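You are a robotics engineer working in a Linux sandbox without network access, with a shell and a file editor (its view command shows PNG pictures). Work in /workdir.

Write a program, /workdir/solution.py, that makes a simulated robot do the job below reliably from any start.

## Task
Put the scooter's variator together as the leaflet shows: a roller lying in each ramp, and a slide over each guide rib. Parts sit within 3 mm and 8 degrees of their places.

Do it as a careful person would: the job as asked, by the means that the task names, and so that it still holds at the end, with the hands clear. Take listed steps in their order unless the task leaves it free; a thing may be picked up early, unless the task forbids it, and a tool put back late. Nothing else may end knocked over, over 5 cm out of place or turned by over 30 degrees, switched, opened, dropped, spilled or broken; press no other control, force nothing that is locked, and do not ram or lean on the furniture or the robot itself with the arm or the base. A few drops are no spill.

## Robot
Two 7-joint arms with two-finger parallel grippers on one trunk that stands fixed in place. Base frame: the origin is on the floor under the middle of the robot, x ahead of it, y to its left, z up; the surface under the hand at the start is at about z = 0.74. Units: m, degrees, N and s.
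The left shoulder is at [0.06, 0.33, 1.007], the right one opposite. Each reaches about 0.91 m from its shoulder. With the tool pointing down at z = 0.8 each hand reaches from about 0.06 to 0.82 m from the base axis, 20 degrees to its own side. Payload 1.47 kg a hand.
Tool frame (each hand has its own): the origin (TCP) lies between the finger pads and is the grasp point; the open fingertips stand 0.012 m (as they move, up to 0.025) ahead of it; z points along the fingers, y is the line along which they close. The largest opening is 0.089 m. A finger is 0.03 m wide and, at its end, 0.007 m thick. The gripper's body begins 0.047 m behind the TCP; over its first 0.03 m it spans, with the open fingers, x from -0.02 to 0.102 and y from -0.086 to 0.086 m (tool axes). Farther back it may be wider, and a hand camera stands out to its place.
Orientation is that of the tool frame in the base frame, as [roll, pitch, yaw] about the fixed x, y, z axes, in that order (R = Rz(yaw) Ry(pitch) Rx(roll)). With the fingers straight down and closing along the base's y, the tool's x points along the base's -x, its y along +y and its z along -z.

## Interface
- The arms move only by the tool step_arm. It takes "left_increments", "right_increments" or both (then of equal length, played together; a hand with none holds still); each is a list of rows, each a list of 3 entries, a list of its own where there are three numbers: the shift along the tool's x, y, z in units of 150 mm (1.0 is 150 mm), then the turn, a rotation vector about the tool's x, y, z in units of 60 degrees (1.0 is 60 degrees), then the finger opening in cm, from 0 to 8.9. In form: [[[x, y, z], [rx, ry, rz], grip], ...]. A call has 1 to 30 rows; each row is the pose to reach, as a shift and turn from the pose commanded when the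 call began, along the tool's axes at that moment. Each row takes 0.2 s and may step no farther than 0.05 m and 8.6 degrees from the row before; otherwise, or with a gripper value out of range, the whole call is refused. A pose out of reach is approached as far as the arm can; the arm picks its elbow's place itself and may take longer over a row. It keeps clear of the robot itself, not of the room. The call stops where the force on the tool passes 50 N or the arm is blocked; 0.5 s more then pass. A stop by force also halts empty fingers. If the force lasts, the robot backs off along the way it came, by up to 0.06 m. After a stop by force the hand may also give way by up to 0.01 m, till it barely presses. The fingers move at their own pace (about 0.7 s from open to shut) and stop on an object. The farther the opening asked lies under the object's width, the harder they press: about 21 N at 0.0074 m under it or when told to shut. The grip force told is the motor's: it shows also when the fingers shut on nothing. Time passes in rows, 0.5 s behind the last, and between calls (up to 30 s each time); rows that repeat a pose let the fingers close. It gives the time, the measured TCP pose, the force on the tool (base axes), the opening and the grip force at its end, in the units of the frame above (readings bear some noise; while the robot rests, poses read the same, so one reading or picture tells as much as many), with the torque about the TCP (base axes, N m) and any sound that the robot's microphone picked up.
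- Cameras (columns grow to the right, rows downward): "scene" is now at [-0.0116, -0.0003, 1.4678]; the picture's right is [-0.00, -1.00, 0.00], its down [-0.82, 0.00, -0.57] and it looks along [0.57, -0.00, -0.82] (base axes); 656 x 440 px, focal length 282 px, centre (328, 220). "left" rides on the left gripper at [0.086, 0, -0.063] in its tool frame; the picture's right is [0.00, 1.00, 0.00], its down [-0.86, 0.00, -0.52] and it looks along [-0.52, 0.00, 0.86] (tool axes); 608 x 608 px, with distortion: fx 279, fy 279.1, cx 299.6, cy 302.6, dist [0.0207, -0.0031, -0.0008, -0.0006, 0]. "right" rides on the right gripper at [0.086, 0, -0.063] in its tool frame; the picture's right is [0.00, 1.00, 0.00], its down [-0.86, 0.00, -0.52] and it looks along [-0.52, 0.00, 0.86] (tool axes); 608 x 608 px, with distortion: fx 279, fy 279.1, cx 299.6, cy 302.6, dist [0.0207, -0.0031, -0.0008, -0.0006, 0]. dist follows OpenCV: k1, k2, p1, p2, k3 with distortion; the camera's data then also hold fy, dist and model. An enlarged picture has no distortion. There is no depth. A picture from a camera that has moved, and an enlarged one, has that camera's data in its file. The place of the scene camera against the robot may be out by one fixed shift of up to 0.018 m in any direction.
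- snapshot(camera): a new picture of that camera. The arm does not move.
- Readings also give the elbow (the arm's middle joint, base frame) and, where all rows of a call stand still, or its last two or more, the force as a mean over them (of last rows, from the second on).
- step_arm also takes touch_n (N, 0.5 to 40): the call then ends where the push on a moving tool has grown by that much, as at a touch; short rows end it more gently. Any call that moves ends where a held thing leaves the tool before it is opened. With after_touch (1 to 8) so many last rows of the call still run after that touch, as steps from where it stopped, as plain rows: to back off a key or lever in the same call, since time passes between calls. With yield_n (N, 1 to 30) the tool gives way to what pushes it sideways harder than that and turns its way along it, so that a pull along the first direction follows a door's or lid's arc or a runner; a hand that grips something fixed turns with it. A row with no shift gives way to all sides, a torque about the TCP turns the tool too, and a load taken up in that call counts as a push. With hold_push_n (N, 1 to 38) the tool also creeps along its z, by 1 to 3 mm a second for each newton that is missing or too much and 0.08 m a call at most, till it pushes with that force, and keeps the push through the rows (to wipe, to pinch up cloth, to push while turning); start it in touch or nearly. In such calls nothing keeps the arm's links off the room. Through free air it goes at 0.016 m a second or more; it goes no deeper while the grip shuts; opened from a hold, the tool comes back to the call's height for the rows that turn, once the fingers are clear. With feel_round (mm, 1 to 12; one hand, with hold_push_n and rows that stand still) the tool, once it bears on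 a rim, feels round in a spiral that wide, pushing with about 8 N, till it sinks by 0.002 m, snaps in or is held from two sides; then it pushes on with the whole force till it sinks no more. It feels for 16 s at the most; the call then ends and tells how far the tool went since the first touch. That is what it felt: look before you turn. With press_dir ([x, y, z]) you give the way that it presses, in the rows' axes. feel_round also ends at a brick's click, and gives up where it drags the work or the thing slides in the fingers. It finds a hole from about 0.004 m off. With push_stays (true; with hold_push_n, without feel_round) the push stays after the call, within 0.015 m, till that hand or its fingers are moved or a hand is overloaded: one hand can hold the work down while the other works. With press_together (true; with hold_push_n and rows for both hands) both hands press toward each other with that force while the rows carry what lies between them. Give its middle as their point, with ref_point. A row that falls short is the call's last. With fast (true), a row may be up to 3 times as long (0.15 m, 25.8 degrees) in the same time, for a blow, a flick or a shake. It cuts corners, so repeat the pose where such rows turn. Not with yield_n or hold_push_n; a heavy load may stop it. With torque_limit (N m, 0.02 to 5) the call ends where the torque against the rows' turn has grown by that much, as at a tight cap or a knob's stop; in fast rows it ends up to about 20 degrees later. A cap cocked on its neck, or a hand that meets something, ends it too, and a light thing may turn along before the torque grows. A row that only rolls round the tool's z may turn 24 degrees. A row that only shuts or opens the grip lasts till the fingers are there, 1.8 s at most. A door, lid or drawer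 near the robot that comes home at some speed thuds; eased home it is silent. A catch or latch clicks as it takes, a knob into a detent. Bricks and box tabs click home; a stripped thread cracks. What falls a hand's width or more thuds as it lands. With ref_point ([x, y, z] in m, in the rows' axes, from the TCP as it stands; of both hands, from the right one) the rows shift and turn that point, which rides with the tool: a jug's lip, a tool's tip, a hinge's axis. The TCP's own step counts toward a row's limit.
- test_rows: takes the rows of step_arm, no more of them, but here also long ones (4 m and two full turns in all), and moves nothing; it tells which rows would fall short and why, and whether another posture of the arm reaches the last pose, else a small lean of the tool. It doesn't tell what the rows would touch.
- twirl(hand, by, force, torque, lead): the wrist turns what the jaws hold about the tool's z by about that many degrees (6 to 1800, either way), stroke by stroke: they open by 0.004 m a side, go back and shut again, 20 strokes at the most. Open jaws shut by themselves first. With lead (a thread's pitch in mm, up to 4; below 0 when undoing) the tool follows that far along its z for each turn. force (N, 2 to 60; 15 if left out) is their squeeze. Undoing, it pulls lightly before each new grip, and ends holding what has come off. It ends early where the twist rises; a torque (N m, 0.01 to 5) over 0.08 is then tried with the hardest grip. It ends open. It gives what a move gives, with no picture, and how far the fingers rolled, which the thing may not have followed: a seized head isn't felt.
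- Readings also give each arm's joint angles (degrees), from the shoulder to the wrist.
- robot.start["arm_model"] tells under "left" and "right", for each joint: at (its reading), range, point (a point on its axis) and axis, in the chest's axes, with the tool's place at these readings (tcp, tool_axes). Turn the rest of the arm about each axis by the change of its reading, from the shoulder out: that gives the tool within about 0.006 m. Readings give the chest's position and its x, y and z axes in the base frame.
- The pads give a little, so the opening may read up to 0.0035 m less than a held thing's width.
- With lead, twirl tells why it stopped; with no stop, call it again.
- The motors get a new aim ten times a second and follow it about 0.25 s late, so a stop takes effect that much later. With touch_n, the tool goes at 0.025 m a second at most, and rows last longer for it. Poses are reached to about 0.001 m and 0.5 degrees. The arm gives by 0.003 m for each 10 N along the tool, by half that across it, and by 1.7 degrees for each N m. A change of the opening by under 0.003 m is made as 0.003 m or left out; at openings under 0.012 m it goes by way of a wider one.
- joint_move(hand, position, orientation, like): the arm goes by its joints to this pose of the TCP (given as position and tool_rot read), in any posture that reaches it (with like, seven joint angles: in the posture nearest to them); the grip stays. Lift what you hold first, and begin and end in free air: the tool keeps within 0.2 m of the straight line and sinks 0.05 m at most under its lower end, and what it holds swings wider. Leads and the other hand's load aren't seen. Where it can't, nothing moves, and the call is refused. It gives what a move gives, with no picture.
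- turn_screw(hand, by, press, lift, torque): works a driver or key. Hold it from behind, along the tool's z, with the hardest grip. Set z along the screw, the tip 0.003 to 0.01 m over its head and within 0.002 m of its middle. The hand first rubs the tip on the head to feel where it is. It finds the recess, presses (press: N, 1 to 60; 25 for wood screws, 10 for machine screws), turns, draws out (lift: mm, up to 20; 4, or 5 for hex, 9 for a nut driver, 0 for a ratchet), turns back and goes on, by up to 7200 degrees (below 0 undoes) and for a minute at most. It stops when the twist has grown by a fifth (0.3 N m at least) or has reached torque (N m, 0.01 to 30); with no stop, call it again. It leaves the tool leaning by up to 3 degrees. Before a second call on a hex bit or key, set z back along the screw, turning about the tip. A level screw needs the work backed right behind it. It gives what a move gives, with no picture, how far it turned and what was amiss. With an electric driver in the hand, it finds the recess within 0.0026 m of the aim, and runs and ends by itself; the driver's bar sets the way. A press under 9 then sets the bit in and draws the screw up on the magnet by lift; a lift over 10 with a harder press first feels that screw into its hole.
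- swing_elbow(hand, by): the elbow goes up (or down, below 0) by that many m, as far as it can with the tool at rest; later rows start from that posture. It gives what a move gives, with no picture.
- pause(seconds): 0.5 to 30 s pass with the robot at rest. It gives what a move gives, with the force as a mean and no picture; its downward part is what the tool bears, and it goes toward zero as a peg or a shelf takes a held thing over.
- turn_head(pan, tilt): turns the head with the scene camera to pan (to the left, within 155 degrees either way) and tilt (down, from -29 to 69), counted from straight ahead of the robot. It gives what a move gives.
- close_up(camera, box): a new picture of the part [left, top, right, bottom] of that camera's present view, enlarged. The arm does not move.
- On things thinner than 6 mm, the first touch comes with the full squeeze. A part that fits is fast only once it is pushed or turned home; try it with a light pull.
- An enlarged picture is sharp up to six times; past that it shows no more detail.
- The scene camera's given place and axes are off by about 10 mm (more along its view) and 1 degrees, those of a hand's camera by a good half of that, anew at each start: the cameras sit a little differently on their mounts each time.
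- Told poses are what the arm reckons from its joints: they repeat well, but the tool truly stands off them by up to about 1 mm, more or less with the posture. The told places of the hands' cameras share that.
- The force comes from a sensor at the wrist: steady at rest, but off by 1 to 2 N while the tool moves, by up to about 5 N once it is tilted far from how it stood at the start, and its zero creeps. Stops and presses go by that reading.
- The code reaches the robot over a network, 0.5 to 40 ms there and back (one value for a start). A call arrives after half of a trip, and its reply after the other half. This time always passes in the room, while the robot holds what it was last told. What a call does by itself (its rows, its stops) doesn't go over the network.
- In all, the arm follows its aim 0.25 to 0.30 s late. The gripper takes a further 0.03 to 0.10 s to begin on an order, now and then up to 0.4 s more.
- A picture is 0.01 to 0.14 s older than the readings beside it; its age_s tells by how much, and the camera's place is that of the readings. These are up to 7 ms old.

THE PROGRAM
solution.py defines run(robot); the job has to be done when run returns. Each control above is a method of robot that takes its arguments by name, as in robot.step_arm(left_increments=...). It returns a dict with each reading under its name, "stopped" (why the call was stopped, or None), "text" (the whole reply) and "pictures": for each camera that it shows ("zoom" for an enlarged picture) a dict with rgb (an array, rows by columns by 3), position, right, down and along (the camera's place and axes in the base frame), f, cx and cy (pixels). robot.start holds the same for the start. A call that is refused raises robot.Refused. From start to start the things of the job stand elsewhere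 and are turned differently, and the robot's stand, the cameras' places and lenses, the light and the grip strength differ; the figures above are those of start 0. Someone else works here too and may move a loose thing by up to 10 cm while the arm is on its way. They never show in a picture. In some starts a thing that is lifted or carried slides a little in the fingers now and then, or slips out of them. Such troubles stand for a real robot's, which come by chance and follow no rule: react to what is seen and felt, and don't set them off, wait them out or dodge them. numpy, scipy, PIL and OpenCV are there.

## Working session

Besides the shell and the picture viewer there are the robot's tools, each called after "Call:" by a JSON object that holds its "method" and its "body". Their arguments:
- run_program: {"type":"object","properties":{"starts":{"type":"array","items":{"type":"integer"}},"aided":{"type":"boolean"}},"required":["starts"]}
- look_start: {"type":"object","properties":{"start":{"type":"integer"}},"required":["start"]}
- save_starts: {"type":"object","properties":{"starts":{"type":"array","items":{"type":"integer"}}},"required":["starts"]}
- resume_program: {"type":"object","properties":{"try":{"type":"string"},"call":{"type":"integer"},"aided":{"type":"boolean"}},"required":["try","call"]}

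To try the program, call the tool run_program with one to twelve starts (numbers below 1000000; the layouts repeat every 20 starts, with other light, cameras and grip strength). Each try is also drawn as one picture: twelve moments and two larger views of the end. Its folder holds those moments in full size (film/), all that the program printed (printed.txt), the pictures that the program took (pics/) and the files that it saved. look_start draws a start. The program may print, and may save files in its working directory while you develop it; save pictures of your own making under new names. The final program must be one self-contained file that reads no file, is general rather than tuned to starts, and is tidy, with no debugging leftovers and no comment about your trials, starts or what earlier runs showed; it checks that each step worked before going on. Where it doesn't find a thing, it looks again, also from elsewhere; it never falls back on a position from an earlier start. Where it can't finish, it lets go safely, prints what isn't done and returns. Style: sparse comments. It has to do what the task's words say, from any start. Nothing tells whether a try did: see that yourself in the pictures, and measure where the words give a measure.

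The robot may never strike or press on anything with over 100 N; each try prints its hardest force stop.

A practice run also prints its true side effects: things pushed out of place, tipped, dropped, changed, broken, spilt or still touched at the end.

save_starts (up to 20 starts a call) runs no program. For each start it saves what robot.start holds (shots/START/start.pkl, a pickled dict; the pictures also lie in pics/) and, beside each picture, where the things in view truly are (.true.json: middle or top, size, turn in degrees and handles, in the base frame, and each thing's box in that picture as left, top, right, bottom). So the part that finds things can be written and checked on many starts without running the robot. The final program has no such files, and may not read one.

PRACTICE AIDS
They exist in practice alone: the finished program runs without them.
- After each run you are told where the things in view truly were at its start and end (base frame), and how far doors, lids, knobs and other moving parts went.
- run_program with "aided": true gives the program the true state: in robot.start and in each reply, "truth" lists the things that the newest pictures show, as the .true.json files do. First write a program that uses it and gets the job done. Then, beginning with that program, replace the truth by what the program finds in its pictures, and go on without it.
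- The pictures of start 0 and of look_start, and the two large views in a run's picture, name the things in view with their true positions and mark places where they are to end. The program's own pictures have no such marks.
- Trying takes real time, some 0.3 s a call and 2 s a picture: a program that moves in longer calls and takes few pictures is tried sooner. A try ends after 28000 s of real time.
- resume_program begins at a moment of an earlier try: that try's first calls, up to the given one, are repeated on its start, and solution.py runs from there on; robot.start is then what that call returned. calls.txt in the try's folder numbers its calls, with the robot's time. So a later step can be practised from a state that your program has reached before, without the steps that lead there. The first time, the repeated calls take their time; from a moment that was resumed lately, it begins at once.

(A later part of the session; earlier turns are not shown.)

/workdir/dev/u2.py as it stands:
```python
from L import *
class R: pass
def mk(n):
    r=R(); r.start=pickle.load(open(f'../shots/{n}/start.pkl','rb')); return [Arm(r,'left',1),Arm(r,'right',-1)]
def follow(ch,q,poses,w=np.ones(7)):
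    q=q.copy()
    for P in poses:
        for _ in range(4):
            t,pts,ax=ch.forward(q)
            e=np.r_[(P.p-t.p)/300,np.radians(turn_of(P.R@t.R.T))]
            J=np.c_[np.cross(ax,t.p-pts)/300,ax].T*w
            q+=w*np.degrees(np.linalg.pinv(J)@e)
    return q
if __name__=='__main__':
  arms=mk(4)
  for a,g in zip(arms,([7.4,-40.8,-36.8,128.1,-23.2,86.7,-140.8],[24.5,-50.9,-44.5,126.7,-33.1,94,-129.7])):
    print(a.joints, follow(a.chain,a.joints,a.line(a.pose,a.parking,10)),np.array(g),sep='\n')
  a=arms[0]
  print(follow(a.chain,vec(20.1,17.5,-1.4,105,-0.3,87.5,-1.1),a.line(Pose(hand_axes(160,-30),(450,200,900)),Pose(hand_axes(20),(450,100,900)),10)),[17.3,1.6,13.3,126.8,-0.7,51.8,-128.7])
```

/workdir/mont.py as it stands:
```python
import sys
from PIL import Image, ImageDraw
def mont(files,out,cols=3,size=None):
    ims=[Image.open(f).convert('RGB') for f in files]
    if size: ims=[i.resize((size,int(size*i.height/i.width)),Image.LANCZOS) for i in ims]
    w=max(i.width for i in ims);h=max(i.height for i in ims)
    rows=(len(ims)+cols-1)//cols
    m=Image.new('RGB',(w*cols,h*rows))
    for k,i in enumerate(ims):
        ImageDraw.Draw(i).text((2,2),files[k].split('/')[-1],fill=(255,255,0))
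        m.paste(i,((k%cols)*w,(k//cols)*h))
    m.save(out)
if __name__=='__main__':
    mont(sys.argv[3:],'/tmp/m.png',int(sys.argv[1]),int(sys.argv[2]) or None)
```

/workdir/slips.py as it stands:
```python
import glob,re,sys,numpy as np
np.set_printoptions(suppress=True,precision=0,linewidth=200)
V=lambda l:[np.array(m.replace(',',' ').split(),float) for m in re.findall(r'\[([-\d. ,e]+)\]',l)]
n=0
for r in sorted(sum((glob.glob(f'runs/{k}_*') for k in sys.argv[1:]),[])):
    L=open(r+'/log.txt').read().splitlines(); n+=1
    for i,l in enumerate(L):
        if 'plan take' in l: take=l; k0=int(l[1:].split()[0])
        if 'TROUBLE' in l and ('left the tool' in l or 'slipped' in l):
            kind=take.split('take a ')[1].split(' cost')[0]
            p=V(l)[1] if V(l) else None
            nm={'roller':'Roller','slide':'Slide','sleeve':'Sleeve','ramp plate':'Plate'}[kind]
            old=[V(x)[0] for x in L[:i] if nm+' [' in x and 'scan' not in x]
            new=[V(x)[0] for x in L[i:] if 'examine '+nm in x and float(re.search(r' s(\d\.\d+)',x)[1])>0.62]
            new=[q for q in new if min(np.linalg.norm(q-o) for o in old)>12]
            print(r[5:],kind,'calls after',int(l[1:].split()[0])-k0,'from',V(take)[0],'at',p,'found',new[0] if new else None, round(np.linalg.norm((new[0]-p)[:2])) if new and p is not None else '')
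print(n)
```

Call:
{"method": "run_program", "body": {"starts": [86,79,46,58,76,77,80,81,83,87,88,90]}}

```text
start 86: the program ran to its end; ended at 577 s after 301 calls; force stops 0; side effects: none; picture: runs/036_start86/film.png
truly, at the start (base frame, m): green roller middle [0.762, 0.293, 0.749], turned 74.0 degrees; green roller middle [0.498, 0.254, 0.758], turned 100.0 degrees; green roller middle [0.487, 0.036, 0.749], turned 11.0 degrees; green roller middle [0.506, -0.025, 0.749], turned -102.0 degrees; green roller middle [0.698, 0.303, 0.749], turned 139.0 degrees; green roller middle [0.604, 0.007, 0.757], turned -76.0 degrees; steel sleeve middle [0.459, -0.19, 0.752], turned -87.0 degrees; ramp plate middle [0.694, -0.014, 0.759], turned -17.0 degrees; white slide middle [0.56, -0.3, 0.748], turned -95.0 degrees; white slide middle [0.57, 0.059, 0.756], turned 120.0 degrees; white slide middle [0.529, 0.02, 0.748], turned -145.0 degrees; roller board middle [0.554, 0.279, 0.746], turned -78.0 degrees; slide board middle [0.607, -0.147, 0.748], turned -86.0 degrees; orange lead middle [0.519, -0.342, 0.742]; orange plug middle [0.629, -0.318, 0.746], turned -90.0 degrees; orange plug middle [0.629, -0.366, 0.746], turned -90.0 degrees
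truly, at the end (base frame, m): green roller middle [0.663, 0.065, 0.779], turned 0.0 degrees; green roller middle [0.624, 0.087, 0.779], turned 120.0 degrees; green roller middle [0.611, 0.065, 0.779], turned 2.0 degrees; green roller middle [0.624, 0.043, 0.779], turned -122.0 degrees; green roller middle [0.65, 0.088, 0.779], turned 60.0 degrees; green roller middle [0.65, 0.043, 0.779], turned -61.0 degrees; steel sleeve middle [0.637, 0.065, 0.769], turned -104.0 degrees; ramp plate middle [0.637, 0.065, 0.795], turned 30.0 degrees; white slide middle [0.672, 0.085, 0.794], turned 30.0 degrees; white slide middle [0.637, 0.025, 0.794], turned -90.0 degrees; white slide middle [0.603, 0.085, 0.794], turned 150.0 degrees; perished brown damper middle [0.517, 0.605, 0.753], turned -20.0 degrees; yellow lead middle [0.519, -0.458, 0.742]
calls 301 cpu 116 seated 11 {}

start 79: the program ran to its end; ended at 797 s after 405 calls; force stops 0; side effects: none; picture: runs/036_start79/film.png
truly, at the start (base frame, m): green roller middle [0.491, 0.257, 0.749], turned -180.0 degrees; green roller middle [0.484, 0.173, 0.758], turned -26.0 degrees; green roller middle [0.447, 0.315, 0.749], turned -52.0 degrees; green roller middle [0.312, 0.039, 0.749], turned -121.0 degrees; green roller middle [0.379, 0.272, 0.749], turned -43.0 degrees; green roller middle [0.28, -0.116, 0.749], turned -112.0 degrees; steel sleeve middle [0.399, -0.355, 0.759], turned -66.0 degrees; ramp plate middle [0.366, -0.05, 0.747], turned 67.0 degrees; white slide middle [0.394, -0.126, 0.746], turned -176.0 degrees; white slide middle [0.572, -0.016, 0.748], turned -140.0 degrees; white slide middle [0.396, -0.248, 0.757], turned 171.0 degrees; roller board middle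 [0.447, 0.148, 0.746], turned -91.0 degrees; slide board middle [0.454, -0.227, 0.748], turned -86.0 degrees; leaflet middle [0.712, -0.021, 0.873], turned -89.0 degrees; yellow scrap tray middle [0.527, 0.455, 0.757], turned -90.0 degrees
truly, at the end (base frame, m): green roller middle [0.5, -0.057, 0.779], turned 123.0 degrees; green roller middle [0.474, -0.013, 0.779], turned -60.0 degrees; green roller middle [0.512, -0.035, 0.779], turned 0.0 degrees; green roller middle [0.462, -0.035, 0.779], turned -180.0 degrees; green roller middle [0.5, -0.012, 0.779], turned -120.0 degrees; green roller middle [0.474, -0.058, 0.779], turned -120.0 degrees; ramp plate middle [0.487, -0.035, 0.795], turned 30.0 degrees; white slide middle [0.487, -0.075, 0.794], turned -90.0 degrees; white slide middle [0.522, -0.015, 0.794], turned 30.0 degrees; white slide middle [0.453, -0.015, 0.794], turned 150.0 degrees; dust cover middle [0.487, 0.705, 0.867], turned -90.0 degrees; perished brown damper middle [0.367, 0.505, 0.753], turned -20.0 degrees; yellow lead middle [0.369, -0.558, 0.742]; sprocket carrier middle [0.487, 0.705, 0.836], turned -90.0 degrees; orange lead middle [0.369, -0.442, 0.742]; yellow plug middle [0.479, -0.582, 0.746], turned -90.0 degrees
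calls 405 cpu 155 seated 11 {'slip': 2}

start 46: the program ran to its end; ended at 789 s after 404 calls; force stops 0; side effects: none; picture: runs/036_start46/film.png
truly, at the start (base frame, m): green roller middle [0.762, 0.294, 0.749], turned 74.0 degrees; green roller middle [0.498, 0.254, 0.758], turned 100.0 degrees; green roller middle [0.487, 0.036, 0.749], turned 11.0 degrees; green roller middle [0.506, -0.025, 0.749], turned -102.0 degrees; green roller middle [0.698, 0.303, 0.749], turned 139.0 degrees; green roller middle [0.604, 0.007, 0.757], turned -76.0 degrees; steel sleeve middle [0.459, -0.19, 0.752], turned -87.0 degrees; ramp plate middle [0.694, -0.013, 0.759], turned -17.0 degrees; white slide middle [0.56, -0.3, 0.748], turned -95.0 degrees; white slide middle [0.57, 0.059, 0.756], turned 120.0 degrees; white slide middle [0.529, 0.02, 0.748], turned -145.0 degrees; roller board middle [0.554, 0.279, 0.746], turned -78.0 degrees; slide board middle [0.607, -0.147, 0.748], turned -86.0 degrees; orange lead middle [0.519, -0.342, 0.742]
truly, at the end (base frame, m): green roller middle [0.662, 0.065, 0.779], turned -2.0 degrees; green roller middle [0.624, 0.087, 0.779], turned 119.0 degrees; green roller middle [0.612, 0.065, 0.779], turned 0.0 degrees; green roller middle [0.624, 0.043, 0.779], turned -120.0 degrees; green roller middle [0.65, 0.043, 0.779], turned 120.0 degrees; green roller middle [0.65, 0.087, 0.779], turned -121.0 degrees; steel sleeve middle [0.637, 0.065, 0.769], turned 31.0 degrees; ramp plate middle [0.637, 0.065, 0.795], turned 30.0 degrees; white slide middle [0.671, 0.085, 0.794], turned 30.0 degrees; white slide middle [0.602, 0.085, 0.794], turned 150.0 degrees; white slide middle [0.637, 0.025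, 0.794], turned -90.0 degrees; perished brown damper middle [0.517, 0.605, 0.753], turned -20.0 degrees; yellow lead middle [0.519, -0.458, 0.742]
calls 404 cpu 210 seated 11 {'a sleeve is no longer where it was.': 1, 'found no way to get there.': 11}

start 58: the program ran to its end; ended at 600 s after 312 calls; force stops 0; side effects: none; picture: runs/036_start58/film.png
truly, at the start (base frame, m): green roller middle [0.704, 0.096, 0.749], turned -18.0 degrees; green roller middle [0.536, -0.09, 0.749], turned 171.0 degrees; green roller middle [0.502, 0.164, 0.758], turned 19.0 degrees; green roller middle [0.581, 0.308, 0.747], turned -37.0 degrees; green roller middle [0.419, 0.137, 0.749], turned 76.0 degrees; green roller middle [0.824, 0.193, 0.749], turned -120.0 degrees; steel sleeve middle [0.62, -0.15, 0.756], turned 156.0 degrees; ramp plate middle [0.623, -0.316, 0.758], turned -15.0 degrees; white slide middle [0.666, 0.049, 0.756], turned 39.0 degrees; white slide middle [0.472, -0.058, 0.748], turned -60.0 degrees; white slide middle [0.448, -0.361, 0.748], turned 148.0 degrees; roller board middle [0.574, 0.204, 0.746], turned -111.0 degrees; slide board middle [0.581, -0.247, 0.748], turned -90.0 degrees; orange lead middle [0.519, -0.442, 0.742]
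truly, at the end (base frame, m): green roller middle [0.663, -0.034, 0.779], turned 0.0 degrees; green roller middle [0.624, -0.057, 0.779], turned 61.0 degrees; green roller middle [0.611, -0.035, 0.779], turned 0.0 degrees; green roller middle [0.65, -0.012, 0.779], turned -118.0 degrees; green roller middle [0.624, -0.013, 0.779], turned 120.0 degrees; green roller middle [0.65, -0.057, 0.779], turned 122.0 degrees; steel sleeve middle [0.637, -0.035, 0.769], turned -142.0 degrees; ramp plate middle [0.637, -0.034, 0.795], turned 30.0 degrees; white slide middle [0.672, -0.015, 0.794], turned 30.0 degrees; white slide middle [0.637, -0.075, 0.794], turned -90.0 degrees; white slide middle [0.602, -0.015, 0.794], turned 150.0 degrees; perished brown damper middle [0.517, 0.505, 0.753], turned -20.0 degrees; yellow lead middle [0.519, -0.558, 0.742]; orange lead middle [0.519, -0.442, 0.742]; dust cover middle [0.637, 0.705, 0.867], turned -90.0 degrees; sprocket carrier middle [0.637, 0.705, 0.836], turned -90.0 degrees
calls 312 cpu 114 seated 11 {}

start 76: the program ran to its end; ended at 494 s after 261 calls; force stops 0; side effects: none; picture: runs/036_start76/film.png
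truly, at the start (base frame, m): green roller middle [0.218, -0.121, 0.749], turned -21.0 degrees; green roller middle [0.245, 0.027, 0.749], turned -164.0 degrees; green roller middle [0.521, 0.118, 0.749], turned -124.0 degrees; green roller middle [0.324, 0.279, 0.749], turned 31.0 degrees; green roller middle [0.518, 0.058, 0.749], turned -40.0 degrees; green roller middle [0.286, 0.076, 0.749], turned -143.0 degrees; steel sleeve middle [0.306, -0.067, 0.759], turned 143.0 degrees; ramp plate middle [0.447, -0.18, 0.76], turned 158.0 degrees; white slide middle [0.307, 0.015, 0.748], turned -99.0 degrees; white slide middle [0.226, 0.129, 0.748], turned -114.0 degrees; white slide middle [0.312, -0.026, 0.748], turned 70.0 degrees; roller board middle [0.387, 0.165, 0.746], turned -90.0 degrees; slide board middle [0.338, -0.231, 0.748], turned -90.0 degrees; leaflet middle [0.663, -0.03, 0.873], turned -92.0 degrees; orange plug middle [0.429, -0.418, 0.746], turned -90.0 degrees; yellow scrap tray middle [0.477, 0.455, 0.757], turned -90.0 degrees
truly, at the end (base frame, m): green roller middle [0.463, -0.035, 0.779], turned 180.0 degrees; green roller middle [0.449, -0.057, 0.779], turned 120.0 degrees; green roller middle [0.45, -0.013, 0.779], turned -119.0 degrees; green roller middle [0.424, -0.012, 0.779], turned -58.0 degrees; steel sleeve middle [0.437, -0.035, 0.769], turned 141.0 degrees; ramp plate middle [0.437, -0.034, 0.795], turned 150.0 degrees; white slide middle [0.437, -0.074, 0.794], turned -90.0 degrees; white slide middle [0.472, -0.014, 0.794], turned 30.0 degrees; white slide middle [0.402, -0.015, 0.794], turned 150.0 degrees; dust cover middle [0.437, 0.705, 0.867], turned -90.0 degrees; sprocket carrier middle [0.437, 0.705, 0.836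], turned -90.0 degrees; perished brown damper middle [0.317, 0.505, 0.753], turned -20.0 degrees; yellow lead middle [0.319, -0.558, 0.742]; orange lead middle [0.319, -0.442, 0.742]; yellow plug middle [0.429, -0.582, 0.746], turned -90.0 degrees; yellow plug middle [0.429, -0.534, 0.746], turned -90.0 degrees
calls 261 cpu 94 seated 11 {}

start 77: the program ran to its end; ended at 519 s after 263 calls; force stops 0; side effects: none; picture: runs/036_start77/film.png
truly, at the start (base frame, m): green roller middle [0.527, 0.266, 0.749], turned -140.0 degrees; green roller middle [0.531, -0.005, 0.749], turned -17.0 degrees; green roller middle [0.271, 0.132, 0.749], turned 9.0 degrees; green roller middle [0.52, 0.16, 0.749], turned 17.0 degrees; green roller middle [0.388, 0.172, 0.758], turned 99.0 degrees; green roller middle [0.261, 0.022, 0.749], turned -16.0 degrees; steel sleeve middle [0.329, -0.046, 0.759], turned 118.0 degrees; ramp plate middle [0.391, -0.333, 0.754], turned 49.0 degrees; white slide middle [0.319, -0.105, 0.748], turned -127.0 degrees; white slide middle [0.266, -0.287, 0.748], turned -142.0 degrees; white slide middle [0.272, -0.058, 0.748], turned 59.0 degrees; roller board middle [0.387, 0.165, 0.746], turned -90.0 degrees; slide board middle [0.418, -0.237, 0.748], turned -87.0 degrees; leaflet middle [0.662, 0.042, 0.873], turned -90.0 degrees; yellow scrap tray middle [0.477, 0.455, 0.757], turned -90.0 degrees
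truly, at the end (base frame, m): green roller middle [0.462, -0.035, 0.779], turned 180.0 degrees; green roller middle [0.45, -0.013, 0.779], turned -118.0 degrees; green roller middle [0.411, -0.034, 0.779], turned 180.0 degrees; green roller middle [0.424, -0.057, 0.779], turned 60.0 degrees; green roller middle [0.424, -0.012, 0.779], turned 122.0 degrees; green roller middle [0.449, -0.057, 0.779], turned -60.0 degrees; steel sleeve middle [0.437, -0.035, 0.769], turned 105.0 degrees; ramp plate middle [0.437, -0.035, 0.795], turned 150.0 degrees; white slide middle [0.472, -0.015, 0.794], turned 30.0 degrees; white slide middle [0.437, -0.075, 0.794], turned -90.0 degrees; white slide middle [0.403, -0.015, 0.794], turned 150.0 degrees; dust cover middle [0.437, 0.705, 0.867], turned -90.0 degrees; sprocket carrier middle [0.437, 0.705, 0.836], turned -90.0 degrees; perished brown damper middle [0.317, 0.505, 0.753], turned -20.0 degrees; yellow lead middle [0.319, -0.558, 0.742]; orange lead middle [0.319, -0.442, 0.742]
calls 263 cpu 103 seated 11 {}

start 80: the program ran to its end; ended at 515 s after 268 calls; force stops 0; side effects: none; picture: runs/036_start80/film.png
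truly, at the start (base frame, m): green roller middle [0.532, 0.06, 0.749], turned -6.0 degrees; green roller middle [0.669, 0.274, 0.749], turned -115.0 degrees; green roller middle [0.585, 0.173, 0.758], turned 47.0 degrees; green roller middle [0.619, 0.124, 0.758], turned 41.0 degrees; green roller middle [0.581, 0.018, 0.757], turned -161.0 degrees; green roller middle [0.351, 0.247, 0.749], turned 28.0 degrees; steel sleeve middle [0.336, -0.249, 0.759], turned 44.0 degrees; ramp plate middle [0.613, -0.153, 0.757], turned 24.0 degrees; white slide middle [0.42, -0.067, 0.748], turned 49.0 degrees; white slide middle [0.431, 0.034, 0.748], turned -103.0 degrees; white slide middle [0.504, -0.203, 0.757], turned -155.0 degrees; slide board middle [0.498, -0.236, 0.748], turned -84.0 degrees; roller board middle [0.52, 0.168, 0.746], turned -89.0 degrees; orange plug middle [0.529, -0.418, 0.746], turned -90.0 degrees; orange lead middle [0.419, -0.442, 0.742]; orange plug middle [0.529, -0.466, 0.746], turned -90.0 degrees
truly, at the end (base frame, m): green roller middle [0.524, -0.013, 0.779], turned -60.0 degrees; green roller middle [0.524, -0.057, 0.779], turned -118.0 degrees; green roller middle [0.55, -0.012, 0.779], turned 61.0 degrees; green roller middle [0.562, -0.035, 0.779], turned 0.0 degrees; green roller middle [0.55, -0.057, 0.779], turned -60.0 degrees; green roller middle [0.512, -0.035, 0.779], turned 0.0 degrees; steel sleeve middle [0.537, -0.035, 0.769], turned 82.0 degrees; ramp plate middle [0.537, -0.035, 0.795], turned 30.0 degrees; white slide middle [0.502, -0.015, 0.794], turned 150.0 degrees; white slide middle [0.572, -0.015, 0.794], turned 30.0 degrees; white slide middle [0.537, -0.075, 0.794], turned -90.0 degrees; perished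 brown damper middle [0.417, 0.505, 0.753], turned -20.0 degrees; yellow lead middle [0.419, -0.558, 0.742]; dust cover middle [0.537, 0.705, 0.867], turned -90.0 degrees; sprocket carrier middle [0.537, 0.705, 0.836], turned -90.0 degrees; orange lead middle [0.419, -0.442, 0.742]
calls 268 cpu 93 seated 11 {}

start 81: the program ran to its end; ended at 533 s after 281 calls; force stops 0; side effects: none; picture: runs/036_start81/film.png
truly, at the start (base frame, m): green roller middle [0.39, -0.037, 0.749], turned 157.0 degrees; green roller middle [0.411, 0.327, 0.749], turned 2.0 degrees; green roller middle [0.614, 0.205, 0.749], turned 19.0 degrees; green roller middle [0.342, 0.121, 0.758], turned 54.0 degrees; green roller middle [0.318, -0.042, 0.749], turned 100.0 degrees; green roller middle [0.297, 0.209, 0.749], turned 153.0 degrees; steel sleeve middle [0.351, 0.006, 0.759], turned -140.0 degrees; ramp plate middle [0.539, -0.265, 0.764], turned 163.0 degrees; white slide middle [0.275, -0.228, 0.748], turned -15.0 degrees; white slide middle [0.341, 0.057, 0.748], turned -52.0 degrees; white slide middle [0.479, -0.142, 0.748], turned 166.0 degrees; slide board middle [0.447, -0.272, 0.748], turned -79.0 degrees; roller board middle [0.437, 0.165, 0.746], turned -90.0 degrees; leaflet middle [0.708, -0.076, 0.873], turned -90.0 degrees; orange plug middle [0.479, -0.418, 0.746], turned -90.0 degrees; orange lead middle [0.369, -0.442, 0.742]
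truly, at the end (base frame, m): green roller middle [0.5, -0.057, 0.779], turned 121.0 degrees; green roller middle [0.5, -0.013, 0.779], turned 60.0 degrees; green roller middle [0.512, -0.035, 0.779], turned -178.0 degrees; green roller middle [0.462, -0.035, 0.779], turned 0.0 degrees; green roller middle [0.474, -0.057, 0.779], turned 60.0 degrees; green roller middle [0.474, -0.012, 0.779], turned 121.0 degrees; steel sleeve middle [0.487, -0.035, 0.769], turned -124.0 degrees; ramp plate middle [0.486, -0.035, 0.795], turned 150.0 degrees; white slide middle [0.452, -0.015, 0.794], turned 150.0 degrees; white slide middle [0.487, -0.075, 0.794], turned -90.0 degrees; white slide middle [0.521, -0.015, 0.794], turned 30.0 degrees; dust cover middle [0.487, 0.705, 0.867], turned -90.0 degrees; perished brown damper middle [0.367, 0.505, 0.753], turned -20.0 degrees; yellow lead middle [0.369, -0.558, 0.742]; sprocket carrier middle [0.487, 0.705, 0.836], turned -90.0 degrees; orange lead middle [0.369, -0.442, 0.742]
calls 281 cpu 105 seated 11 {'slip': 1}

start 83: the program ran to its end; ended at 513 s after 269 calls; force stops 0; side effects: none; picture: runs/036_start83/film.png
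truly, at the start (base frame, m): green roller middle [0.343, 0.005, 0.749], turned 124.0 degrees; green roller middle [0.5, -0.015, 0.757], turned 131.0 degrees; green roller middle [0.414, -0.011, 0.749], turned -158.0 degrees; green roller middle [0.326, 0.15, 0.749], turned -155.0 degrees; green roller middle [0.604, 0.136, 0.747], turned -69.0 degrees; green roller middle [0.654, -0.283, 0.749], turned -123.0 degrees; steel sleeve middle [0.564, 0.012, 0.759], turned -57.0 degrees; ramp plate middle [0.465, -0.408, 0.752], turned 34.0 degrees; white slide middle [0.339, -0.067, 0.748], turned -6.0 degrees; white slide middle [0.331, -0.106, 0.748], turned 44.0 degrees; white slide middle [0.433, -0.063, 0.748], turned 157.0 degrees; roller board middle [0.492, 0.141, 0.746], turned -90.0 degrees; slide board middle [0.487, -0.285, 0.748], turned -90.0 degrees
truly, at the end (base frame, m): green roller middle [0.524, -0.063, 0.779], turned 120.0 degrees; green roller middle [0.55, -0.107, 0.779], turned 120.0 degrees; green roller middle [0.563, -0.085, 0.779], turned -180.0 degrees; green roller middle [0.511, -0.084, 0.779], turned -180.0 degrees; green roller middle [0.55, -0.062, 0.779], turned -118.0 degrees; green roller middle [0.524, -0.107, 0.779], turned -121.0 degrees; steel sleeve middle [0.537, -0.085, 0.769], turned -58.0 degrees; ramp plate middle [0.537, -0.085, 0.795], turned 30.0 degrees; white slide middle [0.537, -0.125, 0.794], turned -90.0 degrees; white slide middle [0.502, -0.065, 0.794], turned 150.0 degrees; white slide middle [0.572, -0.064, 0.794], turned 30.0 degrees; dust cover middle [0.537, 0.655, 0.867], turned -90.0 degrees; yellow lead middle [0.419, -0.608, 0.742]; sprocket carrier middle [0.537, 0.655, 0.836], turned -90.0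 degrees; orange lead middle [0.419, -0.492, 0.742]; perished brown damper middle [0.417, 0.455, 0.753], turned -20.0 degrees
calls 269 cpu 100 seated 11 {}

start 87: the program ran to its end; ended at 507 s after 268 calls; force stops 0; side effects: none; picture: runs/036_start87/film.png
truly, at the start (base frame, m): green roller middle [0.388, 0.028, 0.749], turned 114.0 degrees; green roller middle [0.426, 0.086, 0.749], turned -8.0 degrees; green roller middle [0.626, 0.219, 0.749], turned -55.0 degrees; green roller middle [0.459, 0.229, 0.758], turned 16.0 degrees; green roller middle [0.622, -0.001, 0.749], turned -89.0 degrees; green roller middle [0.513, 0.089, 0.757], turned -93.0 degrees; steel sleeve middle [0.33, -0.013, 0.759], turned -176.0 degrees; ramp plate middle [0.548, -0.165, 0.761], turned -120.0 degrees; white slide middle [0.429, -0.042, 0.748], turned 37.0 degrees; white slide middle [0.462, -0.137, 0.757], turned 1.0 degrees; white slide middle [0.346, 0.044, 0.748], turned 67.0 degrees; roller board middle [0.498, 0.235, 0.746], turned -90.0 degrees; slide board middle [0.503, -0.212, 0.748], turned -91.0 degrees; orange lead middle [0.419, -0.392, 0.742]; orange plug middle [0.529, -0.368, 0.746], turned -90.0 degrees
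truly, at the end (base frame, m): green roller middle [0.524, 0.037, 0.779], turned 122.0 degrees; green roller middle [0.511, 0.015, 0.779], turned -2.0 degrees; green roller middle [0.55, -0.007, 0.779], turned -59.0 degrees; green roller middle [0.55, 0.037, 0.779], turned 59.0 degrees; green roller middle [0.563, 0.015, 0.779], turned -178.0 degrees; green roller middle [0.524, -0.007, 0.779], turned -119.0 degrees; steel sleeve middle [0.537, 0.015, 0.769], turned 176.0 degrees; ramp plate middle [0.537, 0.015, 0.795], turned -90.0 degrees; white slide middle [0.502, 0.035, 0.794], turned 150.0 degrees; white slide middle [0.537, -0.025, 0.794], turned -90.0 degrees; white slide middle [0.572, 0.035, 0.794], turned 30.0 degrees; perished brown damper middle [0.417, 0.555, 0.753], turned -20.0 degrees; yellow lead middle [0.419, -0.508, 0.742]; dust cover middle [0.537, 0.755, 0.867], turned -90.0 degrees; orange lead middle [0.419, -0.392, 0.742]; sprocket carrier middle [0.537, 0.755, 0.836], turned -90.0 degrees
calls 268 cpu 99 seated 11 {}

start 88: the program ran to its end; ended at 531 s after 265 calls; force stops 0; side effects: none; picture: runs/036_start88/film.png
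truly, at the start (base frame, m): green roller middle [0.412, 0.1, 0.749], turned -16.0 degrees; green roller middle [0.637, 0.266, 0.749], turned 47.0 degrees; green roller middle [0.431, 0.002, 0.749], turned 17.0 degrees; green roller middle [0.755, -0.068, 0.749], turned -14.0 degrees; green roller middle [0.592, 0.246, 0.749], turned -16.0 degrees; green roller middle [0.742, 0.021, 0.749], turned 58.0 degrees; steel sleeve middle [0.748, -0.249, 0.759], turned 47.0 degrees; ramp plate middle [0.525, -0.424, 0.749], turned -178.0 degrees; white slide middle [0.605, -0.14, 0.756], turned 53.0 degrees; white slide middle [0.445, -0.067, 0.748], turned 28.0 degrees; white slide middle [0.566, -0.205, 0.757], turned 137.0 degrees; roller board middle [0.587, 0.115, 0.746], turned -90.0 degrees; slide board middle [0.587, -0.285, 0.748], turned -90.0 degrees; orange lead middle [0.519, -0.492, 0.742]; perished brown damper middle [0.517, 0.455, 0.753], turned -20.0 degrees; orange plug middle [0.629, -0.468, 0.746], turned -90.0 degrees
truly, at the end (base frame, m): green roller middle [0.625, -0.063, 0.779], turned -60.0 degrees; green roller middle [0.624, -0.107, 0.779], turned 60.0 degrees; green roller middle [0.612, -0.085, 0.779], turned -1.0 degrees; green roller middle [0.65, -0.107, 0.779], turned -59.0 degrees; green roller middle [0.65, -0.063, 0.779], turned -120.0 degrees; green roller middle [0.663, -0.085, 0.779], turned 0.0 degrees; steel sleeve middle [0.637, -0.085, 0.769], turned 78.0 degrees; ramp plate middle [0.637, -0.085, 0.795], turned -90.0 degrees; white slide middle [0.672, -0.065, 0.794], turned 30.0 degrees; white slide middle [0.603, -0.065, 0.794], turned 150.0 degrees; white slide middle [0.637, -0.125, 0.794], turned -91.0 degrees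; yellow lead middle [0.519, -0.608, 0.742]; perished brown damper middle [0.517, 0.455, 0.753], turned -20.0 degrees; orange lead middle [0.519, -0.492, 0.742]; dust cover middle [0.637, 0.655, 0.867], turned -90.0 degrees; sprocket carrier middle [0.637, 0.655, 0.836], turned -90.0 degrees
calls 265 cpu 110 seated 11 {'a sleeve is no longer where it was.': 1}

start 90: the program ran to its end; ended at 574 s after 294 calls; force stops 0; side effects: none; picture: runs/036_start90/film.png
truly, at the start (base frame, m): green roller middle [0.439, 0.235, 0.758], turned 158.0 degrees; green roller middle [0.492, 0.086, 0.749], turned 100.0 degrees; green roller middle [0.37, -0.025, 0.749], turned -52.0 degrees; green roller middle [0.551, 0.079, 0.749], turned 163.0 degrees; green roller middle [0.431, 0.091, 0.749], turned 156.0 degrees; green roller middle [0.436, -0.077, 0.757], turned 99.0 degrees; steel sleeve middle [0.332, -0.106, 0.759], turned -150.0 degrees; ramp plate middle [0.443, -0.158, 0.756], turned -80.0 degrees; white slide middle [0.343, -0.363, 0.748], turned 178.0 degrees; white slide middle [0.527, -0.177, 0.757], turned -50.0 degrees; white slide middle [0.444, -0.342, 0.748], turned 173.0 degrees; slide board middle [0.425, -0.232, 0.748], turned -91.0 degrees; roller board middle [0.404, 0.197, 0.746], turned -91.0 degrees; orange plug middle [0.479, -0.418, 0.746], turned -90.0 degrees; orange lead middle [0.369, -0.442, 0.742]; orange plug middle [0.479, -0.466, 0.746], turned -90.0 degrees
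truly, at the end (base frame, m): green roller middle [0.475, -0.013, 0.779], turned 120.0 degrees; green roller middle [0.499, -0.013, 0.779], turned 59.0 degrees; green roller middle [0.474, -0.057, 0.779], turned -117.0 degrees; green roller middle [0.5, -0.057, 0.779], turned 117.0 degrees; green roller middle [0.462, -0.034, 0.779], turned 180.0 degrees; green roller middle [0.512, -0.035, 0.779], turned -180.0 degrees; steel sleeve middle [0.487, -0.035, 0.769], turned -143.0 degrees; ramp plate middle [0.487, -0.035, 0.795], turned -90.0 degrees; white slide middle [0.453, -0.015, 0.794], turned 150.0 degrees; white slide middle [0.487, -0.075, 0.794], turned -90.0 degrees; white slide middle [0.522, -0.015, 0.794], turned 30.0 degrees; dust cover middle [0.487, 0.705, 0.867], turned -90.0 degrees; perished brown damper middle [0.367, 0.505, 0.753], turned -20.0 degrees; yellow lead middle [0.369, -0.558, 0.742]; sprocket carrier middle [0.487, 0.705, 0.836], turned -90.0 degrees; orange lead middle [0.369, -0.442, 0.742]
calls 294 cpu 121 seated 11 {'the fingers missed a slide.': 1}
```

```bash
cd /workdir; n=$(grep -n "NO PLAN" runs/036_start46/log.txt | head -1 | cut -d: -f1); sed -n "$((n-8)),$((n+1))p" runs/036_start46/log.txt | cut -c1-190; echo ...; grep -B2 -A1 "NO PLAN" runs/036_start46/log.txt | grep -v "NO PLAN\|^--" | cut -c1-170 | tail -32; python3 slips.py 036; python3 odd.py 036_start79 036_start90 036_start81 036_start86 036_start58
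```

```text
[254 c130]     examine Plate [693.4 -14.7 755. ] up[0.05, 0.11, 0.99] yaw-17 s0.92 c1.0 d [-3.7 -0.9  3.4] 
[254 c131]   plan take a ramp plate cost1.1 0.8s left [690.9 -17.3 783.5] yaw-212 tilt1 roll-7 w28 open40.0 clr4.9
[256 c131]     close_i s0.90 c1.0 d [-0.1  0.  -0.2] [-0. -0. -0.]
[258 c131] feel left0.0 err[0.1 0.5 0.1] F[0.1, 0.0, 0.6] q[ 30.  67.   3.  44. -10.  68.   2.]
[259 c131] set_opening 20 gap28.0 F[0.0, 0.1, 0.5] sq24.7
[261 c131]     inspect s0.84 c1.0 d [ 0.5 -0.3 -0.3] [-0.1 -0.3  0. ]
[261 c131] inspect held [ 0.6  0.1 29.1]
[261 c131]   plan put a ramp plate down cost0.7 0.0s [635.6  63.4 819.2] yaw-165 tilt-0 roll0 seatTrue clr7.3
[261 c134]   NO PLAN get there 2.9s
[261 c134] TROUBLE found no way to get there [ 30.5  68.6   3.   36.4 -10.1  73.9   2.2] [690.6 -26.3 807.9] yaw-212 tilt1 roll-7 
...
[261 c131]   plan put a ramp plate down cost0.7 0.0s [635.6  63.4 819.2] yaw-165 tilt-0 roll0 seatTrue clr7.3
[261 c134] TROUBLE found no way to get there [ 30.5  68.6   3.   36.4 -10.1  73.9   2.2] [690.6 -26.3 807.9] yaw-212 tilt1 roll-7 
[263 c134] inspect held [ 0.6  0.1 29.1]
[263 c134]   plan put a ramp plate down cost0.8 0.0s [636.2  63.8 819.2] yaw75 tilt-0 roll0 seatTrue clr7.3
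[263 c136] TROUBLE found no way to get there [ 30.5  68.6   3.   36.4 -10.1  74.    2.1] [690.6 -26.1 808.2] yaw-212 tilt1 roll-7 
[265 c136] inspect held [ 0.6  0.1 29.2]
[265 c136]   plan put a ramp plate down cost2.3 0.0s [636.2  63.  819.2] yaw-45 tilt-0 roll0 seatTrue clr7.3
[265 c139] TROUBLE found no way to get there [ 30.5  68.6   3.   36.4 -10.1  74.    2.1] [690.6 -26.1 808.2] yaw-212 tilt1 roll-7 
[267 c139] inspect held [ 0.6  0.1 29.1]
[267 c139]   plan put a ramp plate down cost5.7 0.0s [635.5  63.4 819.2] yaw-165 tilt-0 roll-0 seatTrue clr7.3
[267 c142] TROUBLE found no way to get there [ 30.5  68.6   3.   36.4 -10.1  74.    2.1] [690.6 -26.1 808.2] yaw-212 tilt1 roll-7 
[269 c142] inspect held [ 0.6  0.1 29.1]
[269 c142]   plan put a ramp plate down cost15.0 0.1s [449.9 100.9 771. ] yaw-210 tilt-0 roll0 seatFalse clr7.4
[269 c145] TROUBLE found no way to get there [ 30.5  68.6   3.   36.4 -10.1  74.    2.1] [690.6 -26.1 808.2] yaw-212 tilt1 roll-7 
[271 c145] inspect held [ 0.6  0.1 29.1]
[271 c145]   plan put a ramp plate down cost15.1 0.1s [449.8 100.7 771. ] yaw-180 tilt-0 roll0 seatFalse clr7.4
[271 c148] TROUBLE found no way to get there [ 30.5  68.6   3.   36.4 -10.1  74.    2.1] [690.6 -26.1 808.2] yaw-212 tilt1 roll-7 
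[273 c148] inspect held [ 0.6  0.1 29.1]
[273 c148]   plan put a ramp plate down cost15.1 0.1s [450.1 101.  771. ] yaw-240 tilt-0 roll0 seatFalse clr7.4
[273 c151] TROUBLE found no way to get there [ 30.5  68.6   3.   36.4 -10.1  74.    2.1] [690.6 -26.1 808.2] yaw-212 tilt1 roll-7 
[275 c151] inspect held [ 0.6  0.1 29.1]
[275 c151]   plan put a ramp plate down cost15.2 0.1s [449.8 100.5 771. ] yaw-150 tilt-0 roll0 seatFalse clr7.4
[275 c154] TROUBLE found no way to get there [ 30.5  68.6   3.   36.4 -10.1  74.    2.1] [690.6 -26.1 808.2] yaw-212 tilt1 roll-7 
[277 c154] inspect held [ 0.6  0.1 29.1]
[277 c154]   plan put a ramp plate down cost15.2 0.1s [450.4 101.  771. ] yaw90 tilt-0 roll0 seatFalse clr7.4
[277 c157] TROUBLE found no way to get there [ 30.5  68.6   3.   36.4 -10.1  74.    2.1] [690.6 -26.1 808.2] yaw-212 tilt1 roll-7 
[279 c157] inspect held [ 0.6  0.1 29.1]
[279 c157]   plan put a ramp plate down cost15.3 0.1s [449.9 100.3 771. ] yaw-120 tilt-0 roll0 seatFalse clr7.4
[279 c160] TROUBLE found no way to get there [ 30.5  68.6   3.   36.4 -10.1  74.    2.1] [690.6 -26.1 808.2] yaw-212 tilt1 roll-7 
[281 c160] inspect held [ 0.6  0.1 29.2]
[281 c160]   plan put a ramp plate down cost15.3 0.1s [450.6 100.9 771. ] yaw60 tilt-0 roll0 seatFalse clr7.4
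[281 c163] TROUBLE found no way to get there [ 30.5  68.6   3.   36.4 -10.1  74.    2.1] [690.6 -26.1 808.2] yaw-212 tilt1 roll-7 
036_start79 slide calls after 8 from [ 396. -249.  782.] at [ 426. -191.  815.] found [300. 269. 747.] 477
036_start79 slide calls after 13 from [299. 268. 773.] at [413. 123. 815.] found [330. 215. 746.] 124
036_start81 roller calls after 8 from [604. 202. 774.] at [552.  64. 859.] found [566. 112. 748.] 50
12
== 036_start58
[46 c55] close_i s0.61 c1.0 d [-1.7 0.6 0. ] [-0. -0. -1.8]
[51 c55] inspect s0.62 c1.0 d [0.1 0.6 0.4] [ 1.3 -0.1 0. ]
[51 c56] inspect s0.64 c1.0 d [0. 0.3 1.5] [-2.6 0.2 -0. ]
[53 c56] inspect s0.63 c1.0 d [-0.3 0.3 0.2] [ 0. -0.2 0. ]
[110 c67] inspect s0.86 c0.9 d [-2.7 -0.3 -2.3] [ 0. -0. -0.]
[121 c75] plan take a roller cost25.5 6.6s left [591.8 307.8 769.6] yaw-180 tilt-15 roll0 w18 open26.0 clr2.5
[139 c77] examine Roller [696.5 308.2 747.9] up[0.0, 1.0, -0.01] yaw90 s0.93 c1.0 d [-6.3 0. -2.1]
[159 c82] plan take a roller cost21.2 2.0s left [817.7 197. 770. ] yaw-210 tilt30 roll-0 w18 open30.0 clr2.4
[169 c84] inspect s0.88 c1.0 d [ 0.1 0.5 -3. ] [3.9 0. 0. ]
[298 c108] inspect s0.89 c0.3 d [ 0.8 0.5 -3. ] [ 0.3 -0.3 -0. ]
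== 036_start79
[39 c49] examine Sleeve [520.6 -24.1 764.9] up[0.0, 1.0, 0.05] yaw140 s0.46 c1.0 d [ -9.1 -1.7 -20.9]
[173 c78] confirm s0.42 c1.0 d [ 0. 0. -0.] [-0.6 0. -0.5]
[176 c79] confirm s0.62 c1.0 d [0.2 0.3 0. ] [-0.4 -0. 2.6]
[176 c80] confirm s0.55 c1.0 d [-0.2 -0.1 0.1] [ 0.2 -0.2 3.9]
[176 c80] confirm s0.32 c1.0 d [ 0. -0. 0.] [0.2 0.4 0.2]
[179 c81] confirm s0.41 c1.0 d [-0. 0. 0.] [-0.2 -0. 0.4]
[204 c87] plan take a slide cost30.1 1.5s right [ 395. -126.8 767.3] yaw-169 tilt-0 roll-0 w17 open22.0 clr2.5
[230 c90] STOP stopped in row 7 (right hand): the held thing left the tool; the commanded pose is now the measured one
[230 c90] TROUBLE the right arm was stopped: stopped in row 7 (right hand): the held thing left the tool; the commanded pose is now the measured one [
[246 c102] plan take a slide cost23.6 1.2s right [295.7 13.5 769.5] yaw-60 tilt-15 roll-0 w17.7 open29.7 clr3.2
[287 c112] STOP stopped in row 9 (right hand): the held thing left the tool; the commanded pose is now the measured one
[287 c112] TROUBLE the right arm was stopped: stopped in row 9 (right hand): the held thing left the tool; the commanded pose is now the measured one 
[301 c128] plan take a slide cost31.3 1.0s right [322.3 220.6 768. ] yaw-37 tilt-0 roll0 w17 open29.0 clr3.7
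[342 c137] plan take a slide cost22.1 1.4s right [311.9 -9.8 770.4] yaw-150 tilt-30 roll-0 w17.7 open29.7 clr3.4
== 036_start81
[158 c70] STOP stopped in row 9 (left hand): the held thing left the tool; the commanded pose is now the measured one
[158 c70] TROUBLE the left arm was stopped: stopped in row 9 (left hand): the held thing left the tool; the commanded pose is now the measured one [23
[181 c84] inspect s0.58 c1.0 d [ 0.6 0.2 -0.6] [-0. 0. 0.]
[192 c86] confirm s0.65 c1.0 d [0.1 0.1 0. ] [-0.4 -0. 0.1]
[192 c86] confirm s0.62 c1.0 d [-0. -0.1 -0. ] [0.2 0.4 0.2]
[192 c86] confirm s0.64 c1.0 d [-0. -0.1 0. ] [0.3 0. 1.3]
== 036_start86
[41 c50] examine Sleeve [ 458.7 -190.5 751.2] up[-0.0, 1.0, 0.01] yaw93 s0.65 c1.0 d [ 0.5 -1.1 0.9]
[53 c52] feel left12.1 err[-0.1 0.7 12.1] F[-0.1, -0.1, -0.7] put a sleeve
[80 c71] plan take a roller cost35.3 13.1s right [604. -12.7 779.5] yaw-76 tilt60 roll12 w14 open19.0 clr1.3
[89 c72] inspect s0.63 c1.0 d [ 0.3 0.3 -1.2] [-0. -0. 0.]
[91 c72] inspect s0.63 c1.0 d [ 0.2 -0.4 -0.8] [-0. 0. 0.]
[159 c84] plan take a roller cost21.4 2.6s left [759.1 294.8 766. ] yaw-17 tilt0 roll0 w18 open30.0 clr2.9
[241 c102] plan take a slide cost16.3 1.7s left [559.1 52.9 781.2] yaw31 tilt0 roll0 w12.5 open20.5 clr2.9
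== 036_start90
[57 c69] plan take a roller cost33.4 14.3s left [415.2 -80. 772.9] yaw-171 tilt60 roll-0 w18 open23.0 clr1.1
[67 c70] inspect s0.79 c1.0 d [ 0.6 0.2 -2.7] [ 0.2 -1.5 -0. ]
[112 c77] confirm s0.47 c1.0 d [ 0.1 0.2 -0. ] [-0.8 0.1 -4. ]
[216 c95] TROUBLE the fingers missed a slide
[288 c119] confirm s0.41 c1.0 d [0.2 0.1 0.1] [-0.2 0.7 -1.4]
```

```bash
cd /workdir; grep "^\[1[78][0-9] " runs/036_start79/log.txt | cut -c1-150; grep "^\[28[3-9] " runs/036_start46/log.txt | cut -c1-150; cat dev/B.py dev/z1.py; cat pre.py; python3 pre.py 036_start79 036_start76
```

```text
[171 c77]     confirm s0.89 c1.0 d [-0.   0.   0.1] [ 0.  -0.   2.5]
[171 c77] note Roller r25.96 a-90.0 z39.28 zaxis-177.3/89.9 yaw-87.3 SEATED
[171 c77]   plan look there cost6.9 0.2s left [504.3 -50.  901. ] yaw-220 tilt0 roll0
[173 c78]     refit_h s0.83  d [ 0.4 -0.4 -0.3] [-0.  -0.1  0.2]
[173 c78]     confirm s0.87 c1.0 d [0. 0. 0.] [-0.7 -0.1 -0. ]
[173 c78] note Sleeve r0.05 a59.4 z29.23 zaxis67.9/0.7 yaw2.5 SEATED
[173 c78]     confirm s0.78 c1.0 d [ 0.1 -0.1 -0.1] [ 0.5  0.9 -0.2]
[173 c78] note Roller r25.98 a-149.7 z39.12 zaxis119.4/89.0 yaw-150.6 SEATED
[173 c78]     confirm s0.42 c1.0 d [ 0.  0. -0.] [-0.6  0.  -0.5]
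[173 c78]   plan look there cost6.1 0.0s left [478.7 -50.4 894.9] yaw-220 tilt0 roll0
[175 c79]     refit_h s0.84  d [ 0.9 -0.5 -0.4] [-0.  -0.1  0.1]
[176 c79]     confirm s0.62 c1.0 d [0.2 0.3 0. ] [-0.4 -0.   2.6]
[176 c80] note Roller r25.83 a149.4 z39.23 zaxis62.8/90.4 yaw152.8 SEATED
[176 c80]     confirm s0.55 c1.0 d [-0.2 -0.1  0.1] [ 0.2 -0.2  3.9]
[176 c80] note Roller r26.01 a90.3 z39.23 zaxis6.5/90.2 yaw96.5 SEATED
[176 c80]     confirm s0.32 c1.0 d [ 0. -0.  0.] [0.2 0.4 0.2]
[176 c80]   plan look there cost6.2 0.0s left [518.1 -28.  894.9] yaw-220 tilt0 roll0
[178 c81]     refit_h s0.82  d [ 0.8 -0.6 -0.4] [-0.  -0.1  0.2]
[179 c81]     confirm s0.85 c1.0 d [-0.1  0.2  0.2] [-0.  -0.  -0.1]
[179 c81] note Roller r26.15 a30.4 z39.36 zaxis-60.1/90.0 yaw29.9 SEATED
[179 c81]     confirm s0.41 c1.0 d [-0.  0.  0.] [-0.2 -0.   0.4]
[179 c81] note Roller r25.96 a-29.6 z39.28 zaxis-122.8/88.7 yaw-32.8 SEATED
[179 c81]     confirm s0.77 c1.0 d [-0.2  0.2  0.1] [ 0.1 -0.1  2.3]
[179 c81] note Roller r25.77 a-90.2 z39.32 zaxis-177.2/90.1 yaw-87.2 SEATED
[179 c81]   plan look there cost5.8 0.0s left [383.3 -64.8 859. ] yaw-220 tilt0 roll0
[181 c82]     examine Plate [367.  -51.2 742.5] up[0.0, -0.0, 1.0] yaw67 s0.88 c1.0 d [ 0.8 -0.7  0.3] 
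[181 c83]   plan take a ramp plate cost0.4 0.5s left [367.  -51.2 771.3] yaw-218 tilt-0 roll0 w28 open40.0 clr4.9
[183 c83]     close_i s0.84 c1.0 d [-0.3  0.1 -0.1] [-0.  -0.1  0. ]
[185 c83] feel left0.0 err[0.1 1.5 0.2] F[-0.2, 0.1, 0.1] q[ 38.  22.  13. 124.  -9.  35.  20.]
[186 c83] set_opening 20 gap26.4 F[-0.3, 0.2, 0.3] sq16.8
[188 c83]     inspect s0.81 c1.0 d [-0.4  0.3 -0.4] [-0.3 -0.3  3.1]
[188 c83] inspect held [-0.5  0.  29.2]
[188 c83]   plan put a ramp plate down cost0.8 0.0s [488.  -36.9 819. ] yaw-258 tilt-0 roll-0 seatTrue clr7.1
[188 c84]   plan get there cost2.1 0.2s 2 z857 None
[283 c163]     inspect s0.85 c1.0 d [ 0. -0.  0.] [-0. -0. -0.]
[283 c163] inspect held [ 0.6  0.1 29.1]
[283 c163]   plan put a ramp plate down cost15.3 0.1s [467.9  10.9 771. ] yaw-210 tilt-0 roll0 seatFalse clr7.4
[283 c165]   plan get there cost6.4 1.7s 2 z838 None
[285 c165]     inspect s0.87 c1.0 d [-0.   0.  -0.1] [-0.  0.  0.]
[285 c165] inspect held [ 0.6  0.1 29.2]
[285 c165]   plan put a ramp plate down cost14.4 0.0s [467.9  10.9 771.1] yaw-210 tilt-0 roll0 seatFalse clr7.5
[287 c165] feel left0.0 err[ 0.9 -0.6  0.3] F[0.4, -0.1, 0.8] q[ 30.  27.   8. 117.  -6.  38.  12.]
[288 c165] set_opening 30.4 gap30.4 F[0.1, 0.0, 0.7] sq0.1
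from u2 import *
SH={'Sleeve':SLEEVE,'Roller':ROLLER,'Plate':PLATE,'Slide':SLIDE,'Base':BASE,'Leaflet':Leaflet(4),'Board0':BOARDS[0],'Board1':BOARDS[1],'Housing':HOUSING}
def th(t): return Thing(SH[t[0]],Pose(t[1],t[2]),t[3])
def load(run):
    d=pickle.load(open(f'../runs/{run}/bench.pkl','rb'))
    b=Bench(th(d['h']).pose); b.fixtures=[th(t) for t in d['fx']]; b.loose=[th(t) for t in d['loose']]
    b.clutter=d['clutter'].astype(float); b.spots=d['spots']
    return b, mk(int(run.split('start')[1])%20)
def ps(P):
    u = P.R[2]; return f'{P.p} yaw{heading(P.R[:,1])-90:.0f} tilt{np.degrees(np.arctan2(u[0],-u[2])):.0f} roll{np.degrees(np.arcsin(u[1])):.0f}'
from B import *
bench,arms=load('030_start55'); arm=arms[1]
print(arm.chain.range.T)
arm.joints=vec(82,40,-3,109,-108,43,146); arm.aim=arm.pose=Pose(hand_axes(-150,60),(284.4,260.7,767)); arm.gap=20; arm.opening=89
arm.joints=arm.chain.follow(arm.joints,[arm.aim.shifted(z*EZ) for z in (0,12,24)])[-1]; arm.aim=arm.aim.shifted(24*EZ)
s=best_of(routes(bench,arm,arm.parking,0)); c=0
try:
    while 1: c+=next(s)
except StopIteration as e: r=e.value
print(c,[p.p for p in r.poses],r.posture)
path=arm.path(r.poses+[arm.parking],30); print(len(path))
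for q,p in zip(arm.chain.follow(arm.joints,path),path): print(q.round(),p.p.round())
print('OPT')
for o in routes(bench,arm,arm.parking,0):
    cs=[]
    try:
        while not cs or cs[-1]<NEVER: cs.append(round(float(next(o)),1))
    except StopIteration: pass
    print(cs)
import sys,glob,re,subprocess,os
# the last look into the housing before the plate is taken, and the final look
fs=[]
for a in sys.argv[1:]:
    for d in sorted(glob.glob(f'runs/{a}')):
        t=open(d+'/log.txt').read()
        k=re.findall(r'\[(\d+) c\d+\] +refit_h',t.split('plan take a ramp plate')[0])[-1]
        fs.append(glob.glob(f'{d}/f{int(k):03d}_refi.jpg')[0])
subprocess.run(['python3','mont.py','3','520']+fs)
```

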